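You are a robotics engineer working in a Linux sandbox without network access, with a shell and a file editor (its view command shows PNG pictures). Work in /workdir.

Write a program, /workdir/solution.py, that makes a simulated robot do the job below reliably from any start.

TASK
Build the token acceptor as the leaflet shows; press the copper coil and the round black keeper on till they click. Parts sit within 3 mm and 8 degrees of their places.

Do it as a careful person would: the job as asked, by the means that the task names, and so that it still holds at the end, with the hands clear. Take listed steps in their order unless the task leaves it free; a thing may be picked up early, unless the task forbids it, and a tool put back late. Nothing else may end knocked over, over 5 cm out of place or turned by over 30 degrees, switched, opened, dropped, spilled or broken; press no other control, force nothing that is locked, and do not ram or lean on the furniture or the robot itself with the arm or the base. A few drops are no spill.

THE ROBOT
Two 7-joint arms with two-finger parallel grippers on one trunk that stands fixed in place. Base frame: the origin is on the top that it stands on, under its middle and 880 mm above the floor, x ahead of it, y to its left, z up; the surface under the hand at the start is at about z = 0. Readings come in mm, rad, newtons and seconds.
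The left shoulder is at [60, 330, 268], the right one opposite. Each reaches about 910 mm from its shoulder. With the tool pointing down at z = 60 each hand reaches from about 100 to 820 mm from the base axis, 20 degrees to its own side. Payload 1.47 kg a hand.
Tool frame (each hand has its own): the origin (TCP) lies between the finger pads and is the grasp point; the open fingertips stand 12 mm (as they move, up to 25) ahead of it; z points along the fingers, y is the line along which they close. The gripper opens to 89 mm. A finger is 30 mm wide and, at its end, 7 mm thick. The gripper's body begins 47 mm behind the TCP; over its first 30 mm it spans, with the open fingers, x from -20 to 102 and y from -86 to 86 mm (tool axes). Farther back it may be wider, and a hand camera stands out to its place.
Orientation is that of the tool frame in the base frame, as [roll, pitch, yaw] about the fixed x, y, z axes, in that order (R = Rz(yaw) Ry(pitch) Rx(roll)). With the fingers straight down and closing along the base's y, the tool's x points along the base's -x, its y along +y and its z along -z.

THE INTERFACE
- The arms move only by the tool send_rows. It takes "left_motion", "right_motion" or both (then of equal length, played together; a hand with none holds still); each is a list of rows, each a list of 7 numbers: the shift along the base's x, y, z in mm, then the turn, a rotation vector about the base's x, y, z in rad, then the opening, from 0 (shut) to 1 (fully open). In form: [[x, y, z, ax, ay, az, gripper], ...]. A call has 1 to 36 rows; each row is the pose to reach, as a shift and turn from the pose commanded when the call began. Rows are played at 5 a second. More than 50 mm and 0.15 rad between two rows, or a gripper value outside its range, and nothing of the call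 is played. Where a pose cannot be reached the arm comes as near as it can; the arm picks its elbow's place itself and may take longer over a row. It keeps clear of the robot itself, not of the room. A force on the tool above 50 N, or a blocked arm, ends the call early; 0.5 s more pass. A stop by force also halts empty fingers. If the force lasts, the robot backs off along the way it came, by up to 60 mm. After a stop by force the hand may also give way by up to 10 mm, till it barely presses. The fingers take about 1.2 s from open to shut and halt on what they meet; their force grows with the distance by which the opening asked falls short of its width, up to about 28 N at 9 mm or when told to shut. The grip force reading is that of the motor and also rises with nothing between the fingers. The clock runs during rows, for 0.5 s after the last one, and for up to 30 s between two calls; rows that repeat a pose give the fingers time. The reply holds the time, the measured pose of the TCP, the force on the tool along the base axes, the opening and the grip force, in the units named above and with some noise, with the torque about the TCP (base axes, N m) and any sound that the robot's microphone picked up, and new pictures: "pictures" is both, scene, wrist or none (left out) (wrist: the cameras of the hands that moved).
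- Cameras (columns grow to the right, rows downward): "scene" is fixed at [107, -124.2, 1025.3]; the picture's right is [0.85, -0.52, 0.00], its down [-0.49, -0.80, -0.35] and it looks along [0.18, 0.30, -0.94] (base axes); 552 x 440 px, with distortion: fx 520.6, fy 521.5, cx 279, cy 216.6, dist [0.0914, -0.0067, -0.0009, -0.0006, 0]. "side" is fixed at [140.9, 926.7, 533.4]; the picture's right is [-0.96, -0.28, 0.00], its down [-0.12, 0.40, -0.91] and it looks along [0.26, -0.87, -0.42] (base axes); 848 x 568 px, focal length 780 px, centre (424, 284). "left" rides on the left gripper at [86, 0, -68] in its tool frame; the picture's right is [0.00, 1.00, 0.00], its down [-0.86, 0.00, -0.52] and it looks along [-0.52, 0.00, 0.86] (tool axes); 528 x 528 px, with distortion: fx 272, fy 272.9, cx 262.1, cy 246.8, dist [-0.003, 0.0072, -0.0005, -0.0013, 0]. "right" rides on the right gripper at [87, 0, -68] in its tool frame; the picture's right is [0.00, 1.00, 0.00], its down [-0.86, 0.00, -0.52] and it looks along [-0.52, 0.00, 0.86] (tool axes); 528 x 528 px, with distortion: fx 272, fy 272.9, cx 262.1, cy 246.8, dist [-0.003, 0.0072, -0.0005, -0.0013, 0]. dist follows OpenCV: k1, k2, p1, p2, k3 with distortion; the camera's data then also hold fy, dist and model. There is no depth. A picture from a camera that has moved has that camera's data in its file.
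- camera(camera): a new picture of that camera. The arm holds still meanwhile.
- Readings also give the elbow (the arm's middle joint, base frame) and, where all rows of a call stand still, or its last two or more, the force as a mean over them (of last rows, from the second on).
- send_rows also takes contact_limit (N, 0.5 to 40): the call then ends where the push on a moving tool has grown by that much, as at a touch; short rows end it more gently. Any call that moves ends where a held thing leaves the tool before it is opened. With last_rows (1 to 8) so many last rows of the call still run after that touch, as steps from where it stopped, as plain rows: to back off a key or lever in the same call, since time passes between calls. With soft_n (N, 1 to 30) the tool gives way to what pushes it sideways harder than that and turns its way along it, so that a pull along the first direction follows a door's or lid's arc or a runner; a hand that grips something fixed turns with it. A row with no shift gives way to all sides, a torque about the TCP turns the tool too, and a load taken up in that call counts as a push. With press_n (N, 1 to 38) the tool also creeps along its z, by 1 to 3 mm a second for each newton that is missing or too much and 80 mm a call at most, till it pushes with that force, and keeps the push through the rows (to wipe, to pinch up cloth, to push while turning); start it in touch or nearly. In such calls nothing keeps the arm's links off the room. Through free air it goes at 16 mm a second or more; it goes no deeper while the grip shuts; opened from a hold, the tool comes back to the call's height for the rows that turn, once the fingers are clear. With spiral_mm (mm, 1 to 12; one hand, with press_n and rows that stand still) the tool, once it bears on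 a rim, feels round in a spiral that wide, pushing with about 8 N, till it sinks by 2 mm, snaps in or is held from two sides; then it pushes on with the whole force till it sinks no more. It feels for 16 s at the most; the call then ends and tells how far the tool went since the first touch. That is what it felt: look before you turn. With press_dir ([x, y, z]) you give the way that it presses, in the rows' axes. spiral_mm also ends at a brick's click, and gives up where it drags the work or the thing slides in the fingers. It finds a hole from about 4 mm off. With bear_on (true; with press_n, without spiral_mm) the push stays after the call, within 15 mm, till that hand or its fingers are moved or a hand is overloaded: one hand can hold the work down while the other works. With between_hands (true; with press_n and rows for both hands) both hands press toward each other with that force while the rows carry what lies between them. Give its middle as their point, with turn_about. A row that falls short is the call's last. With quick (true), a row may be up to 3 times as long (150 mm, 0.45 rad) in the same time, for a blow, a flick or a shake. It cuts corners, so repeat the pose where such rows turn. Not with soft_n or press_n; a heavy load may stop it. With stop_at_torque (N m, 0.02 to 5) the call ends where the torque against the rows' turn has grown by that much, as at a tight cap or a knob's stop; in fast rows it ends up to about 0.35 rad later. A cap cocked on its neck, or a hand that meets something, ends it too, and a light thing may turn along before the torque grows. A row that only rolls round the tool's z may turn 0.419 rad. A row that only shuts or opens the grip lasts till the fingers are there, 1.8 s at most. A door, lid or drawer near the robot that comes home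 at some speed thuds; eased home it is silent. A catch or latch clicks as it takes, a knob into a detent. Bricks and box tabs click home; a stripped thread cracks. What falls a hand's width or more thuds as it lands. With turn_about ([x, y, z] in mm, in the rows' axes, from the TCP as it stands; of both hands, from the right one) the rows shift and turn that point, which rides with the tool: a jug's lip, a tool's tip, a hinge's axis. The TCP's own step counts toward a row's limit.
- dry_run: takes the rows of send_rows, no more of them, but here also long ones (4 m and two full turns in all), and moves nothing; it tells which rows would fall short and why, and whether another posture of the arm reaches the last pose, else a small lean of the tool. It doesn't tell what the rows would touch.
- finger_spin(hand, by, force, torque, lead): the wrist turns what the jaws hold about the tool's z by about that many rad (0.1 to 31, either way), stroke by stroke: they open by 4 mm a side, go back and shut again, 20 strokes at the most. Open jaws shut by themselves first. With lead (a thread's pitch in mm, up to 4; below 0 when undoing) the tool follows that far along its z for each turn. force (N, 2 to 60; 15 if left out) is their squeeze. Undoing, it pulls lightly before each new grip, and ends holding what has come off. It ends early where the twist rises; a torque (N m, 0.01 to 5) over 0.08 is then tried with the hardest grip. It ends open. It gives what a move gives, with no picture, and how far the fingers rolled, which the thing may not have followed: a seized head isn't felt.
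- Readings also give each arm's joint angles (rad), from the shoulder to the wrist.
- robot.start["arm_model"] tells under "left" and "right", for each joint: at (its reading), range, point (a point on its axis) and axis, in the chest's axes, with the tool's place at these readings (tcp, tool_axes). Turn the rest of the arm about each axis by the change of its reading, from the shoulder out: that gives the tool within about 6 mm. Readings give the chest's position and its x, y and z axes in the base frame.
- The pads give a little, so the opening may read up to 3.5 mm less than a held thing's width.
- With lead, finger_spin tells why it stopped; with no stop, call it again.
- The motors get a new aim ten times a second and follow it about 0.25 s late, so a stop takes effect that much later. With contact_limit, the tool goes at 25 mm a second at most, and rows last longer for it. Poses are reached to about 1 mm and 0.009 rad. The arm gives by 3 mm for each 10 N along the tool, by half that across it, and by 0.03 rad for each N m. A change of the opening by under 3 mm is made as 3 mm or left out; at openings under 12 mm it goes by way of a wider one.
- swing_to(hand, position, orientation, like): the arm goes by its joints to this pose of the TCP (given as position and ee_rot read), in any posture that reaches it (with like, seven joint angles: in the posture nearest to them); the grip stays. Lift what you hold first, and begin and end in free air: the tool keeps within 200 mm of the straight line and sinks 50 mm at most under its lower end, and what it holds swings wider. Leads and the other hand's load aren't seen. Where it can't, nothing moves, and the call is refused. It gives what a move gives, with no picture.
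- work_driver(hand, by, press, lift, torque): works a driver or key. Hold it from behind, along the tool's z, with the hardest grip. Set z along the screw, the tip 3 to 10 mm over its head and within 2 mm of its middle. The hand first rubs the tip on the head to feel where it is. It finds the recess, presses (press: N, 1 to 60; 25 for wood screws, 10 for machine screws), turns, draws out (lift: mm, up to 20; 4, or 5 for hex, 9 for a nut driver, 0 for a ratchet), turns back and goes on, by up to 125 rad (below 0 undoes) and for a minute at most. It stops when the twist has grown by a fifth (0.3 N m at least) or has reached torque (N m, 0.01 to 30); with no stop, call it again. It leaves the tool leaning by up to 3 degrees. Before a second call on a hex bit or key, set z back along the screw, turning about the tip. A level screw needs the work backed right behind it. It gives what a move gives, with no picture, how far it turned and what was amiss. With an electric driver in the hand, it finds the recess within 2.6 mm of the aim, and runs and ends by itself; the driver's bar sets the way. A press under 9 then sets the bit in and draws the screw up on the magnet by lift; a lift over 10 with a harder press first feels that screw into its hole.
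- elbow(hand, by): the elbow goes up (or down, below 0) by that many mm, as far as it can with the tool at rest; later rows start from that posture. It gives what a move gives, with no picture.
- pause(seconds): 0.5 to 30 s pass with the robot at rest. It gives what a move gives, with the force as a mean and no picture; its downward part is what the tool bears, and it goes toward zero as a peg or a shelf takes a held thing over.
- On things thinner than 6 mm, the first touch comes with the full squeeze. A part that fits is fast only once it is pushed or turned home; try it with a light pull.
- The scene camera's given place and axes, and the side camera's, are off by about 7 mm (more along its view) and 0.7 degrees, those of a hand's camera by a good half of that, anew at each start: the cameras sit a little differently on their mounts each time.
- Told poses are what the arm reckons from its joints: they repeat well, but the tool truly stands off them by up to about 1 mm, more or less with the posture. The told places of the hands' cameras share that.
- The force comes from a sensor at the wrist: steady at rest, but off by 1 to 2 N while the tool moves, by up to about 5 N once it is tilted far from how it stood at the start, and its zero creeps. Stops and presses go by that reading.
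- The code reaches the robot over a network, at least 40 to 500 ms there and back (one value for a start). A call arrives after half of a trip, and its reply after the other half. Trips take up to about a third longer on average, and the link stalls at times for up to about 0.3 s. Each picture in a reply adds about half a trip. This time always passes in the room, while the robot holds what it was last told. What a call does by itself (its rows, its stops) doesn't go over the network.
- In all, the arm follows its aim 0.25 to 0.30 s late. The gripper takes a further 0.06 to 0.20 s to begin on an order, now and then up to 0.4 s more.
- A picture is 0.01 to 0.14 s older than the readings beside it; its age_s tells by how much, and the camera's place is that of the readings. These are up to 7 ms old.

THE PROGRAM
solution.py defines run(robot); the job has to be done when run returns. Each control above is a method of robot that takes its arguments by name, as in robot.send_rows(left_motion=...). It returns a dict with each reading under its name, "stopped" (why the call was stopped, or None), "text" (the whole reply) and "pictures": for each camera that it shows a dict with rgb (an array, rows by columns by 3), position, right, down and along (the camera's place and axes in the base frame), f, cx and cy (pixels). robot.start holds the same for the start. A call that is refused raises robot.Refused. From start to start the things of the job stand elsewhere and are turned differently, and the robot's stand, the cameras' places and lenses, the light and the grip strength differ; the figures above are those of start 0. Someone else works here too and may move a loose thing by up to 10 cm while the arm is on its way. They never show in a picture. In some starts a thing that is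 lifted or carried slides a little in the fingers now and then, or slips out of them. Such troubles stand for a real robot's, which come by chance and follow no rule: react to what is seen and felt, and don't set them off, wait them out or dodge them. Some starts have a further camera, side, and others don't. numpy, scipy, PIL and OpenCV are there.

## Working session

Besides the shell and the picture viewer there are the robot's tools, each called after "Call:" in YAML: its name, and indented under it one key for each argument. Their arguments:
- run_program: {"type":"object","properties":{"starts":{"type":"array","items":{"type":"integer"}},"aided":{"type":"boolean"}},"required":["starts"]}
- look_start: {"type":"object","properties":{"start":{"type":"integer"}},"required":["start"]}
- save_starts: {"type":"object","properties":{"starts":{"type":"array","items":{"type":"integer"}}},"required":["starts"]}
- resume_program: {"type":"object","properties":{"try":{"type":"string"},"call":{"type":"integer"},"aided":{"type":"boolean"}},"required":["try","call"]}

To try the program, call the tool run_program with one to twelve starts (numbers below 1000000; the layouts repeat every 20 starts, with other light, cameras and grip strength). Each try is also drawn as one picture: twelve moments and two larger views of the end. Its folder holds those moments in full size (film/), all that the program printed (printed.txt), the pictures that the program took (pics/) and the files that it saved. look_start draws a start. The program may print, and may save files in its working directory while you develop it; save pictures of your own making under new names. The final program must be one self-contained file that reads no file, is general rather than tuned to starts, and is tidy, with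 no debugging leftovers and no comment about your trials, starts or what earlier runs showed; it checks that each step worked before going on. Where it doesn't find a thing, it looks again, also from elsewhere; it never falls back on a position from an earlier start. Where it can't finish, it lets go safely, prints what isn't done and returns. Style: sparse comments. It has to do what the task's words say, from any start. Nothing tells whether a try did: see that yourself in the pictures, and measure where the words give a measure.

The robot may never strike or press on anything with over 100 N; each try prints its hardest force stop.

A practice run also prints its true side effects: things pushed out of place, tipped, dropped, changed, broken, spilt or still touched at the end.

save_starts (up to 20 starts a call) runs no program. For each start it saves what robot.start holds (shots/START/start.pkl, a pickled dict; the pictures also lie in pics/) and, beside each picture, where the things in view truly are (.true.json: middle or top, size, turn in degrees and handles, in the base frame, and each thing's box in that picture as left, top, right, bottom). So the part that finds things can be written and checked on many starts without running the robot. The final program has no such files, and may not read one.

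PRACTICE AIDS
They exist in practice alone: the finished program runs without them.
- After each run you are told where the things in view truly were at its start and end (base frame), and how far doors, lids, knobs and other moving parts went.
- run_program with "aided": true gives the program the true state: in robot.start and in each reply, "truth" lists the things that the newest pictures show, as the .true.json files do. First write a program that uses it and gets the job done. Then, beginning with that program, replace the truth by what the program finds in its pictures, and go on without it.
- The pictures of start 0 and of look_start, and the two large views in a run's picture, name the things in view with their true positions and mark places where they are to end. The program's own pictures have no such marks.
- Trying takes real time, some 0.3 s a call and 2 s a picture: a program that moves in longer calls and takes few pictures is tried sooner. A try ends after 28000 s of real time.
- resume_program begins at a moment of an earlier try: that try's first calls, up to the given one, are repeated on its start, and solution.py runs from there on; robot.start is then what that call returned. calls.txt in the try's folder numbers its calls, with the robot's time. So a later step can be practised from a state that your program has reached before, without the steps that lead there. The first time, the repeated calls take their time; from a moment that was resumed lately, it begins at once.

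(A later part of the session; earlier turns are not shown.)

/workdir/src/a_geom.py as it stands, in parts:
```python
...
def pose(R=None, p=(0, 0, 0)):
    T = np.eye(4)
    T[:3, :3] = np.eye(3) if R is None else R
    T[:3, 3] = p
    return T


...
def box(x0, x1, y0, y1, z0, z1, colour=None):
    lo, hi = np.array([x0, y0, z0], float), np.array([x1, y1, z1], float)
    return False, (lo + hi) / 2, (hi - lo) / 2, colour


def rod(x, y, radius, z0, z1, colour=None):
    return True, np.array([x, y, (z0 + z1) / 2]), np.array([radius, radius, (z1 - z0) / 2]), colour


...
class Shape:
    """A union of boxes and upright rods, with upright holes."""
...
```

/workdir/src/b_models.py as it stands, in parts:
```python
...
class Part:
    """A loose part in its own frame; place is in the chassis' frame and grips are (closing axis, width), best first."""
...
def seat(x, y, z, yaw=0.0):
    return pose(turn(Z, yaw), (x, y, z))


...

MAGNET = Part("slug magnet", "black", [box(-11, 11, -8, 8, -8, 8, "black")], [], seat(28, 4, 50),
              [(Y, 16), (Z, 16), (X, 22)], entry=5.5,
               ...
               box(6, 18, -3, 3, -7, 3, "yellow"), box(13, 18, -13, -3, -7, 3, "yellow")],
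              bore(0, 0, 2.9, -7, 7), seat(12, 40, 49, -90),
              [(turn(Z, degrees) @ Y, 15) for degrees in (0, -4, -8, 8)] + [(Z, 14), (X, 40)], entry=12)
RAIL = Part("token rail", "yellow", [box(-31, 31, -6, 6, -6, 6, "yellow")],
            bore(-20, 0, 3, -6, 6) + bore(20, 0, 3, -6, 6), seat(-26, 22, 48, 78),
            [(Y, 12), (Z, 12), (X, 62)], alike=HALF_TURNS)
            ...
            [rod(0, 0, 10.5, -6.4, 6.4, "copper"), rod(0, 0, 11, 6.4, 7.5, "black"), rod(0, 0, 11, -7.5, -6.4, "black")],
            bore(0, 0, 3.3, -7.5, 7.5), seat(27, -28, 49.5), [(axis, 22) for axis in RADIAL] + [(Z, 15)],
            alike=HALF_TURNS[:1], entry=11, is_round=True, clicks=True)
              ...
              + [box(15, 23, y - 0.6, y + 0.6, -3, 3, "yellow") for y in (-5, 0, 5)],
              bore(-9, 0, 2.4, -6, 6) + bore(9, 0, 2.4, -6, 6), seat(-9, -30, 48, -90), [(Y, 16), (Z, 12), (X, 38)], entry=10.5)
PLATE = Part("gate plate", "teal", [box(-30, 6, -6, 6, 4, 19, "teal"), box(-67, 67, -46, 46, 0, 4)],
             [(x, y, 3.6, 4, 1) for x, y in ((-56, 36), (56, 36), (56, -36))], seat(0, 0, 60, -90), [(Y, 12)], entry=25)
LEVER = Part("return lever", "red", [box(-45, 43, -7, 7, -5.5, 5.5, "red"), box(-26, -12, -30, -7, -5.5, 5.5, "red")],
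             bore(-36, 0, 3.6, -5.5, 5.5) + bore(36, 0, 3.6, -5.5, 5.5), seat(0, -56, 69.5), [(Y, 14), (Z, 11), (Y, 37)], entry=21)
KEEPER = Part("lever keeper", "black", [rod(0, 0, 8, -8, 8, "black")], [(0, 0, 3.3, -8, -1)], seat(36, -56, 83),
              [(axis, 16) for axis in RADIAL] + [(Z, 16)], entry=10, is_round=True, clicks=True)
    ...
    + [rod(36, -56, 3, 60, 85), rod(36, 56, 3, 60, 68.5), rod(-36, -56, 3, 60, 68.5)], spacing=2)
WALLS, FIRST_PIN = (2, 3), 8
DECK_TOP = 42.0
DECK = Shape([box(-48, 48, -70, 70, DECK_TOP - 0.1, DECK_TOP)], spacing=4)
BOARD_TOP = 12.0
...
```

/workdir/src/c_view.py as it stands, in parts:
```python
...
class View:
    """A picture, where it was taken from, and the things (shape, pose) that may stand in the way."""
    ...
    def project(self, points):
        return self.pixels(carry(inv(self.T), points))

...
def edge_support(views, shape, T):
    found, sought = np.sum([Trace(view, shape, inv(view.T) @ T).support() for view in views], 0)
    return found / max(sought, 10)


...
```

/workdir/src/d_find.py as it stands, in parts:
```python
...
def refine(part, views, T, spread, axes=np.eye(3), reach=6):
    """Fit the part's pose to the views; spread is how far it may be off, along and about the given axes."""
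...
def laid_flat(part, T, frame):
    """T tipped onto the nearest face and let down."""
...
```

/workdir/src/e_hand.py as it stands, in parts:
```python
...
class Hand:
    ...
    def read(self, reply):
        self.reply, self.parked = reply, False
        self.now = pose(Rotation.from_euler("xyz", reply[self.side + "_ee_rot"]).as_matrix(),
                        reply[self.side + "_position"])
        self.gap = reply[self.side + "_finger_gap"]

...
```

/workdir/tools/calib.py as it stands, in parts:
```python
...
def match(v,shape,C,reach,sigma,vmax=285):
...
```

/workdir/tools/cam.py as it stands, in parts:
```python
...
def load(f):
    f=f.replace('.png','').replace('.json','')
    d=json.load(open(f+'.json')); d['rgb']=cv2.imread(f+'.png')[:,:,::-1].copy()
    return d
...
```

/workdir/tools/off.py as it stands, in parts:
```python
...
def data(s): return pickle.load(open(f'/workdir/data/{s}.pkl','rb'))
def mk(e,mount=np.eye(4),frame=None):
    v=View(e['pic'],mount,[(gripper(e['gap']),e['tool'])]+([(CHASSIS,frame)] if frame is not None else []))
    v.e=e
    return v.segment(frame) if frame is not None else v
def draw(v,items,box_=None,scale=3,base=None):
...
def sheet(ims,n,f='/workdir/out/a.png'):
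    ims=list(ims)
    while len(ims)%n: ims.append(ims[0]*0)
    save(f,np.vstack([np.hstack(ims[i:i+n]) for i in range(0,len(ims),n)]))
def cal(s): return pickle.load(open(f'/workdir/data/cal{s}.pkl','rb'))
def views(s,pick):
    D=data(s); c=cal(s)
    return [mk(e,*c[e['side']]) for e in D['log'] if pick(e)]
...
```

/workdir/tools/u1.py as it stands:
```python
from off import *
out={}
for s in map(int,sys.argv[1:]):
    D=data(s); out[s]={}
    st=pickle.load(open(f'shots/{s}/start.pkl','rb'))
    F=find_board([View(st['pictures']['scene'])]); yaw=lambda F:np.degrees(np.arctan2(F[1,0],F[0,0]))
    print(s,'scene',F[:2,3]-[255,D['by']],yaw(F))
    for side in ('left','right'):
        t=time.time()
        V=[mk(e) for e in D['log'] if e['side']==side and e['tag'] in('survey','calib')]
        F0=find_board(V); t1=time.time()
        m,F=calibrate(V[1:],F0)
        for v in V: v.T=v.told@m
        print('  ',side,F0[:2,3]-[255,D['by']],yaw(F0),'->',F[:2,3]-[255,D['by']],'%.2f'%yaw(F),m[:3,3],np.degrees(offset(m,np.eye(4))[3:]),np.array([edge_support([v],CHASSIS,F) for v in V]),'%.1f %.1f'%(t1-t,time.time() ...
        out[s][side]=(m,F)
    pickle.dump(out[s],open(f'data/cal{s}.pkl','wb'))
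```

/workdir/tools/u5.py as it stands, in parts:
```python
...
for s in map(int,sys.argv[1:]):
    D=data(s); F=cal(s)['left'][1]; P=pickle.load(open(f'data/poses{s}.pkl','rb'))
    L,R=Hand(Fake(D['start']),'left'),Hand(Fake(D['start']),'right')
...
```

View /workdir/out/a.png

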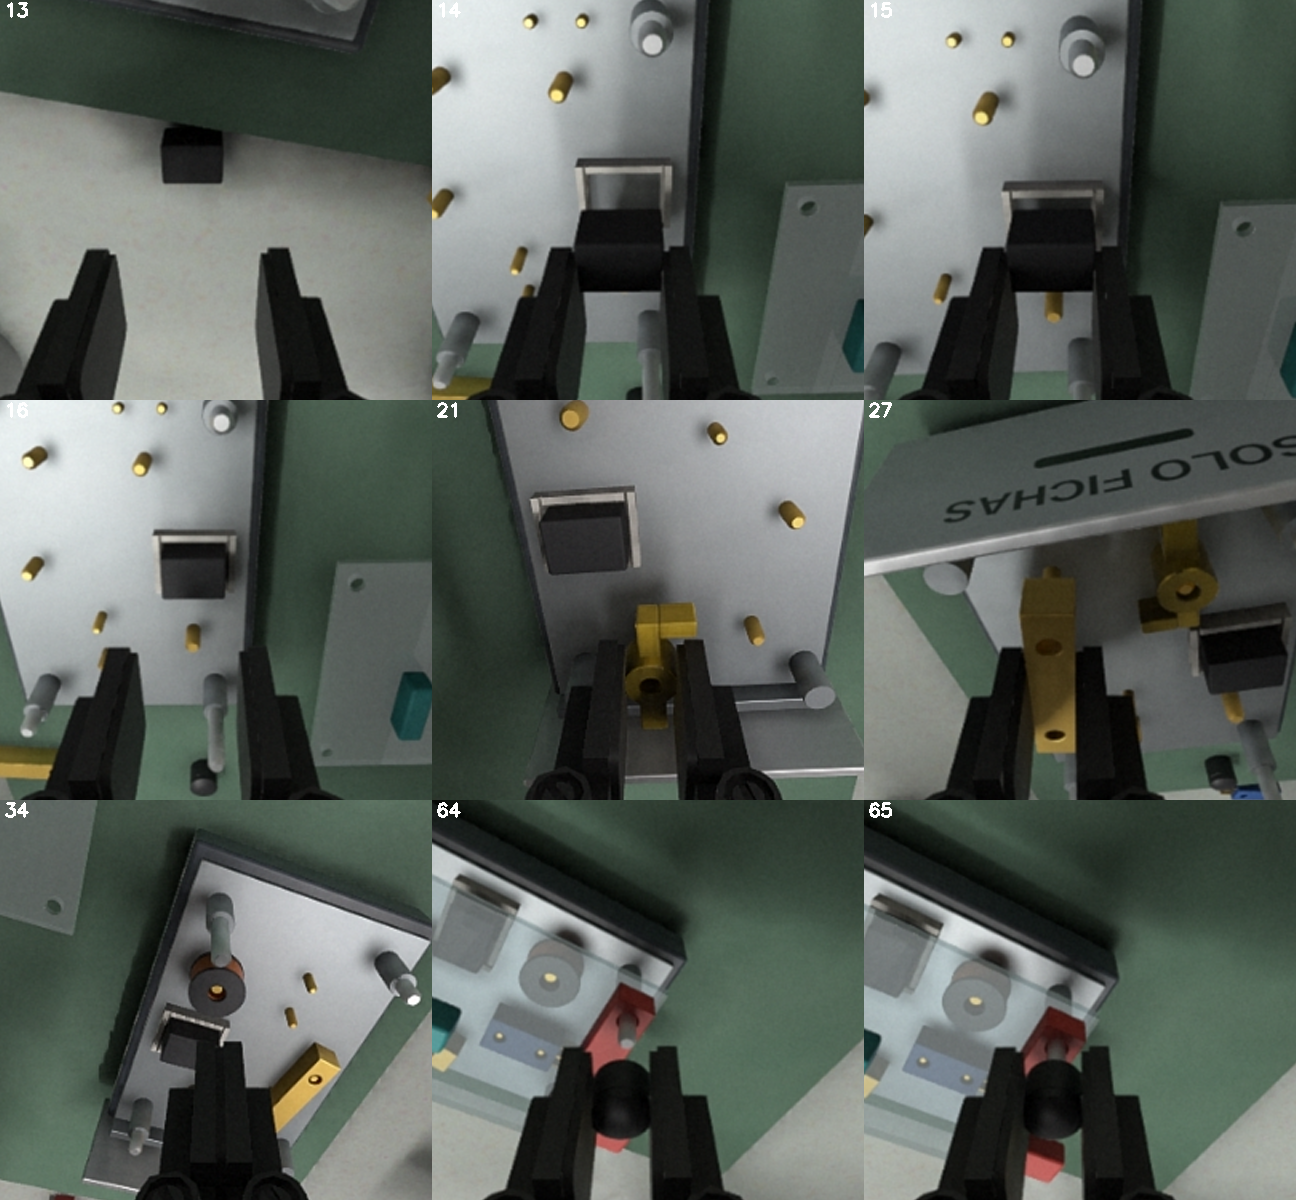

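```bash
cd /workdir && export OMP_NUM_THREADS=1 && python - <<'E'
import os,pickle,re,numpy as np
r='runs/012_start12/'
t0=os.path.getmtime(r+'views/001.pkl')
sim={}
for l in open(r+'log.txt'):
    m=re.match(r'(\d+) (\d+)s p(\d+)',l); sim.setdefault(int(m[3]),(int(m[1]),int(m[2])))
print(' '.join('p%d:%d/%s'%(n,os.path.getmtime(r+'views/%03d.pkl'%n)-t0,sim[n][1]) for n in sorted(sim)))
for n,name in ((13,'slug magnet'),(14,'slug magnet'),(15,'slug magnet'),(16,'slug magnet'),(20,'weighing rocker'),(21,'weighing rocker'),(22,'weighing rocker'),(26,'token rail'),(27,'token rail'),(28,'token rail'),(33,'lockout coil'),(34,'lockout coil'),(39,'credit switch'),(40,'credit switch'),(45,'gate plate'),(46,'gate plate'),(52,'return lever'),(55,'lever keeper'),(63,'lever keeper'),(64,'lever keeper'),(65,'lever keeper'),(66,'lever keeper')):
    e=pickle.load(open(r+'views/%03d.pkl'%n,'rb')); t=e['truth'][name]; print(n,name,{k:v for k,v in t.items() if k not in('name','size')},e['tool'][:3,3].round(1))
print(e['truth']['token acceptor chassis'], e['truth']['slug magnet'])
E
```

```text
p5:20/26 p10:55/46 p12:142/85 p13:150/91 p14:181/108 p15:196/114 p16:245/132 p18:270/146 p19:284/153 p20:316/169 p21:330/176 p22:382/193 p24:408/208 p25:419/212 p26:457/229 p27:475/235 p28:520/250 p30:548/264 p31:571/275 p32:610/291 p33:627/297 p34:711/325 p36:736/339 p37:752/347 p38:793/365 p39:809/371 p40:859/387 p42:877/395 p43:894/402 p44:946/422 p45:957/426 p46:1000/442 p48:1033/458 p49:1045/462 p50:1076/475 p51:1092/481 p52:1128/492 p54:1155/506 p55:1170/514 p60:1229/542 p62:1244/552 p63:1259/560 p64:1297/576 p65:1306/578 p66:1410/605
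13 slug magnet {'centre': [152.0, -117.0, 8.0], 'yaw': -169.0, 'tilt': 90, 'foot_top_z': [0.0, 16.0]} [ 140.3 -120.2   88.8]
14 slug magnet {'centre': [283.0, -76.0, 71.0], 'yaw': 57.0, 'tilt': 90, 'foot_top_z': [63.0, 79.0]} [283.  -88.1  97.5]
15 slug magnet {'centre': [283.0, -74.0, 62.0], 'yaw': -115.0, 'tilt': 91, 'foot_top_z': [54.0, 70.0]} [283.  -86.4  87.8]
16 slug magnet {'centre': [283.0, -76.0, 49.0], 'yaw': 147.0, 'tilt': 90, 'foot_top_z': [41.0, 57.0]} [283.1 -88.9 120.4]
20 weighing rocker {'centre': [264.0, -38.0, 77.0], 'yaw': -90.0, 'tilt': 1, 'foot_top_z': [70.0, 84.0]} [267.5 -36.  101.3]
21 weighing rocker {'centre': [264.0, -39.0, 66.0], 'yaw': -90.0, 'tilt': 2, 'foot_top_z': [58.0, 74.0]} [267.4 -36.3  90.2]
22 weighing rocker {'centre': [265.0, -38.0, 48.0], 'yaw': -88.0, 'tilt': 0, 'foot_top_z': [41.0, 55.0]} [268.  -34.9 116.8]
26 token rail {'centre': [229.0, -57.0, 74.0], 'yaw': -102.0, 'tilt': 0, 'foot_top_z': [68.0, 80.0]} [229.8 -55.7  97.9]
27 token rail {'centre': [230.0, -57.0, 63.0], 'yaw': -102.0, 'tilt': 0, 'foot_top_z': [56.0, 69.0]} [230.1 -55.5  86.7]
28 token rail {'centre': [229.0, -58.0, 47.0], 'yaw': -102.0, 'tilt': 0, 'foot_top_z': [41.0, 53.0]} [229.  -56.9 116.1]
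33 lockout coil {'centre': [282.0, -108.0, 65.0], 'yaw': -111.0, 'tilt': 0, 'foot_top_z': [57.0, 72.0]} [ 286.2 -118.5   84.9]
34 lockout coil {'centre': [282.0, -108.0, 50.0], 'yaw': -111.0, 'tilt': 0, 'foot_top_z': [42.0, 57.0]} [ 282.  -107.5  126.5]
39 credit switch {'centre': [246.0, -114.0, 62.0], 'yaw': -90.0, 'tilt': 1, 'foot_top_z': [56.0, 68.0]} [ 253.9 -113.7   84.9]
40 credit switch {'centre': [244.0, -114.0, 47.0], 'yaw': -90.0, 'tilt': 0, 'foot_top_z': [41.0, 53.0]} [ 252.2 -114.4  114.9]
45 gate plate {'centre': [255.0, -80.0, 98.0], 'yaw': -90.0, 'tilt': 0, 'foot_top_z': [88.0, 107.0]} [255.5 -67.8 121.1]
46 gate plate {'centre': [256.0, -80.0, 69.0], 'yaw': -90.0, 'tilt': 0, 'foot_top_z': [59.0, 78.0]} [255.4 -67.6 135.7]
52 return lever {'centre': [255.0, -147.0, 69.0], 'yaw': -90.0, 'tilt': 0, 'foot_top_z': [63.0, 74.0]} [ 261.6 -135.   134.5]
55 lever keeper {'centre': [286.0, -230.0, 20.0], 'yaw': 116.0, 'tilt': 0, 'foot_top_z': [12.0, 28.0]} [ 286.3 -230.    94.2]
63 lever keeper {'centre': [340.0, -183.0, 20.0], 'yaw': 104.0, 'tilt': 0, 'foot_top_z': [12.0, 28.0]} [ 340.5 -182.7   94.9]
64 lever keeper {'centre': [291.0, -135.0, 109.0], 'yaw': 135.0, 'tilt': 0, 'foot_top_z': [101.0, 117.0]} [ 291.5 -135.   129.5]
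65 lever keeper {'centre': [293.0, -135.0, 98.0], 'yaw': 134.0, 'tilt': 1, 'foot_top_z': [90.0, 106.0]} [ 293.2 -134.7  118.2]
66 lever keeper {'centre': [328.0, -158.0, 20.0], 'yaw': -60.0, 'tilt': 87, 'foot_top_z': [9.0, 31.0]} [ 291.1 -135.5  154.1]
{'name': 'token acceptor chassis', 'centre': [255.0, -78.0, 49.0], 'size': [154.0, 110.0, 73.0], 'yaw': -90.0, 'tilt': 0, 'foot_top_z': [12.0, 85.0]} {'name': 'slug magnet', 'centre': [283.0, -76.0, 49.0], 'size': [16.0, 22.0, 16.0], 'yaw': 147.0, 'tilt': 90, 'foot_top_z': [41.0, 57.0]}
```

```bash
cd /workdir && export OMP_NUM_THREADS=1 && ls -la --time-style=full-iso runs/011_start*/calls.txt | cut -c24- ; python - <<'E'
import sys; sys.path.insert(0,'tools')
from off import *
print([(s,data(s)['log'][-1]['truth']['slug magnet']['tilt']) for s in range(20)])
def ld(n): return pickle.load(open('runs/012_start12/views/%03d.pkl'%n,'rb'))
ims=[]
for n,part,held in ((64,KEEPER,pose(np.diag([1.,-1,-1]),[0,0,20.5])),(65,KEEPER,pose(np.diag([1.,-1,-1]),[0,0,20.5]))):
    e=ld(n); v=View(e['pic'],e['mount']); v.rgb=255*(v.rgb/255)**0.5
    ims+= [draw(v,[],(200,265,300,365),4),draw(v,[(part.shape,e['tool']@held)],(200,265,300,365),4)]
sheet(ims,4)
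E
```

```text
t 1355 1970-01-01 00:00:00.000000000 +0000 runs/011_start11/calls.txt
t 1369 1970-01-01 00:00:00.000000000 +0000 runs/011_start12/calls.txt
t 1352 1970-01-01 00:00:00.000000000 +0000 runs/011_start13/calls.txt
t 1366 1970-01-01 00:00:00.000000000 +0000 runs/011_start14/calls.txt
t 1376 1970-01-01 00:00:00.000000000 +0000 runs/011_start15/calls.txt
t 1308 1970-01-01 00:00:00.000000000 +0000 runs/011_start16/calls.txt
t 1346 1970-01-01 00:00:00.000000000 +0000 runs/011_start17/calls.txt
t 1317 1970-01-01 00:00:00.000000000 +0000 runs/011_start18/calls.txt
t 1352 1970-01-01 00:00:00.000000000 +0000 runs/011_start19/calls.txt
[(0, 0), (1, 0), (2, 0), (3, 0), (4, 0), (5, 90), (6, 90), (7, 0), (8, 90), (9, 0), (10, 0), (11, 0), (12, 90), (13, 90), (14, 0), (15, 0), (16, 0), (17, 0), (18, 0), (19, 0)]
```

View /workdir/out/a.png

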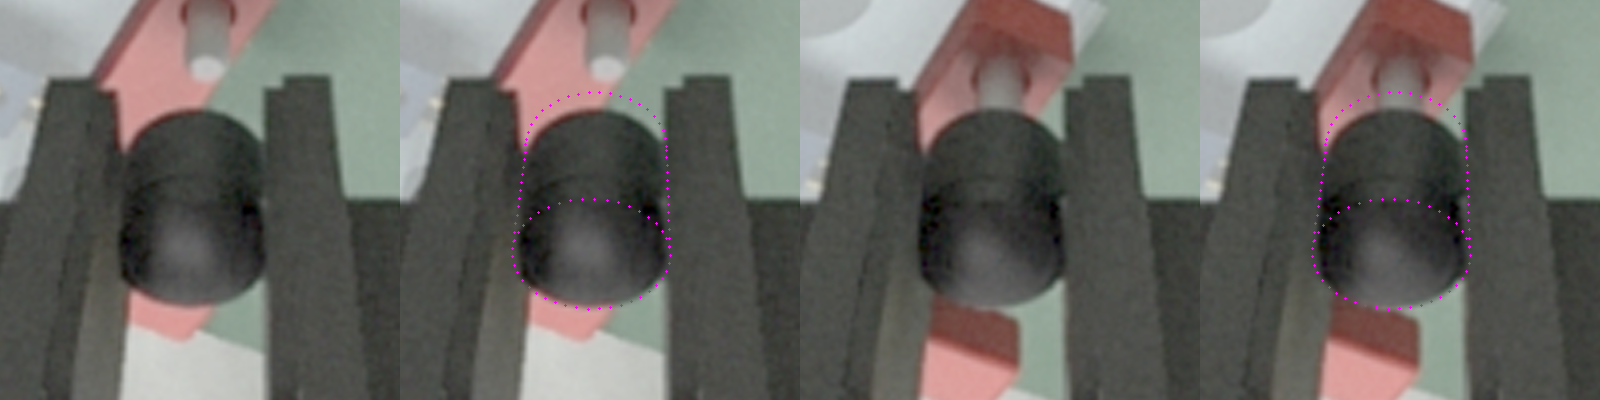

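```bash
cd /workdir && export OMP_NUM_THREADS=1 && python - <<'E'
import sys; sys.path.insert(0,'tools')
from off import *
ims=[]
for name,ss in (('lever keeper',(1,3,5,8,14,17)),('slug magnet',(0,3,9,5,12,6))):
  for k in (0,1):
    for s in ss:
        D=data(s); c=cal(s); e=[e for e in D['log'] if e['tag']==name][k]; v=mk(e,c[e['side']][0]); v.rgb=255*(v.rgb/255)**0.5
        u=v.project(np.array(e['truth'][name]['centre'])); r=25
        im=draw(v,[],(u[0]-r,u[1]-r,u[0]+r,u[1]+r),5)[:248,:248].copy(); cv2.putText(im,'%d t%d'%(s,e['truth'][name]['tilt']),(4,16),0,0.6,(255,255,255),2); ims.append(im)
sheet(ims,6)
E
```

```text
(no output)
```

View /workdir/out/a.png

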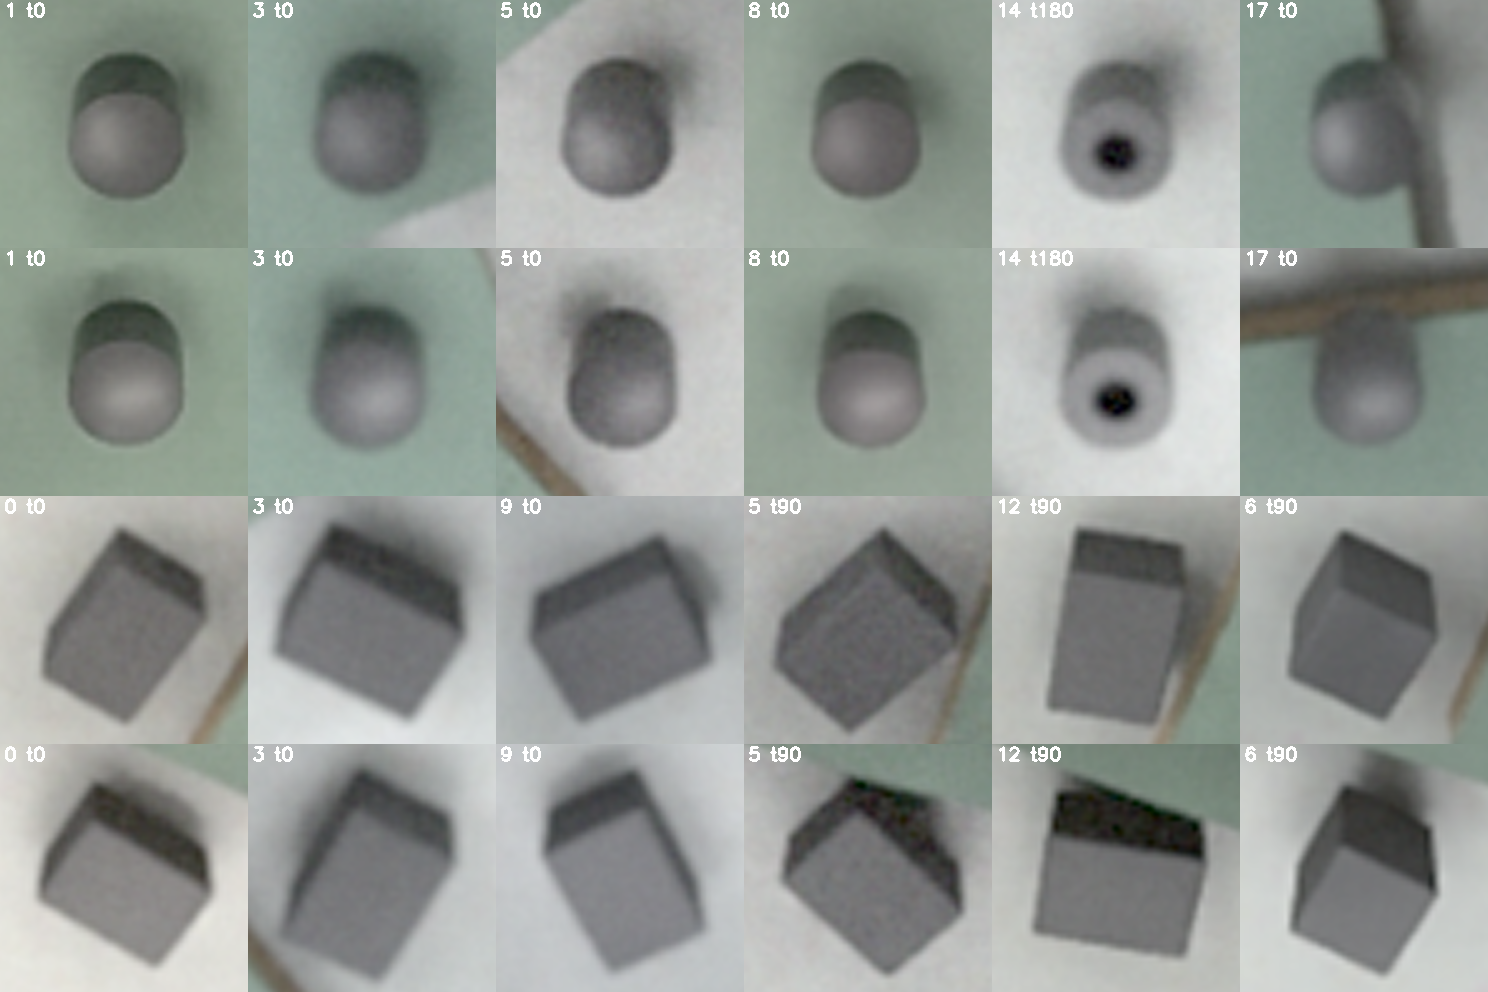

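```bash
cd /workdir && export OMP_NUM_THREADS=1 && cat > tools/u7.py <<'E'
from off import *
import b_models
V={s:views(s,lambda e:e['tag']=='lever keeper') for s in (0,1,2,3,4,5,8,9,10,11,12,13)}
for h,r in ((3,8),(4,8),(5,8),(5.5,8),(6,8),(7,8),(8,8),(5.5,7.7),(5.5,8.3)):
    part=Part("k","black",[rod(0,0,r,-8,h,"black")],[],seat(0,0,0),[],is_round=True)
    res=[]
    for s,vs in V.items():
        T=pickle.load(open(f'data/poses{s}.pkl','rb'))['lever keeper']; F=cal(s)['left'][1]
        T=laid_flat(part,T,F); T2=refine(part,vs,T,(3,3,3,.004,.004,.1))
        res.append((edge_support(vs,part.shape,T2),T2[2,3]-T[2,3]))
    print(h,r,np.mean(res,0),np.std(res,0))
E
python tools/u7.py
```

```text
3 8 [0.78 3.62] [0.03 0.35]
4 8 [0.84 2.68] [0.03 0.34]
5 8 [0.87 1.9 ] [0.04 0.34]
5.5 8 [0.87 1.53] [0.04 0.34]
6 8 [0.85 1.12] [0.05 0.34]
7 8 [0.78 0.16] [0.05 0.34]
8 8 [ 0.72 -0.88] [0.04 0.34]
5.5 7.7 [0.83 1.61] [0.03 0.39]
5.5 8.3 [0.68 1.19] [0.05 0.42]
```

```bash
cd /workdir && export OMP_NUM_THREADS=1 OPENBLAS_NUM_THREADS=1 && python - <<'E'
p='src/b_models.py'; s=open(p).read()
for a,b in (('seat(28, 4, 50)','seat(28, 4, 49.5)'),('seat(12, 40, 49, -90)','seat(12, 40, 48.5, -90)'),('seat(-26, 22, 48, 78)','seat(-26, 22, 47.5, 78)'),
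 ('seat(27, -28, 49.5)','seat(27, -28, 49)'),('seat(-9, -30, 48, -90)','seat(-9, -30, 47.5, -90)'),('seat(0, 0, 60, -90)','seat(0, 0, 59.5, -90)'),
 ('seat(0, -56, 69.5)','seat(0, -56, 69)'),('seat(36, -56, 83)','seat(36, -56, 82.5)')):
    assert a in s; s=s.replace(a,b)
i=s.index('PINS = '); j=s.index('WALLS, FIRST_PIN')
s=s[:i]+'''DECK_TOP = 41.5
PINS = [(-30.16, 2.44, 2.4, 50.7), (-21.84, 41.56, 2.4, 50.7), (-9, -39, 1.9, 51.2), (-9, -21, 1.9, 51.2),
        (12, 40, 2.4, 52.7), (27, -28, 2.9, 51.7), (5.5, 56, 1.2, 45.7), (18.5, 56, 1.2, 45.7)]
CHASSIS = Shape(
    [box(-48, 48, -70, 70, 36.5, DECK_TOP), box(-52, 52, -75, 75, 12, 36), box(-48, 48, 70, 74.5, 36.5, 49.5),
     box(-55, 55, 75.3, 78.6, 17.5, 73.5), box(13.5, 16, -7.5, 15.5, DECK_TOP, 47), box(40, 42.5, -7.5, 15.5, DECK_TOP, 47),
     box(16, 40, -7.5, -5, DECK_TOP, 47), box(16, 40, 13, 15.5, DECK_TOP, 47)]
    + [rod(x, y, radius, DECK_TOP, top) for x, y, radius, top in PINS]
    + [rod(x, y, 5, DECK_TOP, 59.5) for x, y in ((36, -56), (36, 56), (-36, -56), (-41, 60))]
    + [rod(36, -56, 3, 59.5, 84.5), rod(36, 56, 3, 59.5, 68), rod(-36, -56, 3, 59.5, 68)], spacing=2)
'''+s[j:].replace('DECK_TOP = 42.0\n','')
open(p,'w').write(s)
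E
(python tools/u1.py 0 1 2 3 4 5 6 7 8 9 > out/c1.txt & python tools/u1.py 10 11 12 13 14 15 16 17 18 19 > out/c2.txt; wait); tail -3 out/c1.txt
cat > tools/u7.py <<'E'
from off import *
V={s:views(s,lambda e:e['tag']=='lever keeper') for s in (0,1,2,3,4,5,8,9,10,11,12,13)}
for l,h,r in ((-8,5,8),(-8,5.5,8),(-8,6,8),(-8,6.5,8),(-8,7,8),(-7.5,6,8),(-7,6,8),(-7,6.5,8),(-8,6,7.8),(-8,6.5,7.8),(-7.5,6.5,7.8)):
    part=Part("k","black",[rod(0,0,r,l,h,"black")],[],seat(0,0,0),[],is_round=True)
    res=[]
    for s,vs in V.items():
        T=pickle.load(open(f'data/poses{s}.pkl','rb'))['lever keeper']; F=cal(s)['left'][1]
        T=laid_flat(KEEPER,T,F); T2=refine(part,vs,T,(3,3,0.02,.004,.004,.1)); T3=refine(part,vs,T,(3,3,3,.004,.004,.1))
        res.append((edge_support(vs,part.shape,T2),T3[2,3]-T[2,3]))
    print(l,h,r,np.mean(res,0),np.std(res,0))
E
python tools/u7.py
```

```text
9 scene [5. 0.] 0.0
   left [-3.  0.] 0.0 -> [ 0.2  -0.49] 0.10 [ 1.13 -3.3  -0.04] [-0.12 -0.22 -0.03] [0.59 0.75 0.67 0.77 0.71] 0.2 2.9
   right [ 1. -4.] 0.0 -> [ 0.04 -0.14] -0.13 [-4.03  0.79 -0.48] [-0.52 -0.16 -0.08] [0.59 0.66 0.62 0.68 0.65] 0.2 2.4
-8 5 8 [0.72 1.41] [0.07 0.34]
-8 5.5 8 [0.78 1.03] [0.07 0.34]
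-8 6 8 [0.81 0.63] [0.06 0.34]
-8 6.5 8 [0.81 0.17] [0.05 0.34]
-8 7 8 [ 0.78 -0.33] [0.04 0.34]
-7.5 6 8 [0.83 0.54] [0.05 0.34]
-7 6 8 [0.85 0.42] [0.05 0.34]
-7 6.5 8 [0.86 0.05] [0.04 0.34]
-8 6 7.8 [0.82 0.75] [0.05 0.35]
-8 6.5 7.8 [0.85 0.37] [0.04 0.34]
-7.5 6.5 7.8 [0.86 0.25] [0.04 0.35]
```

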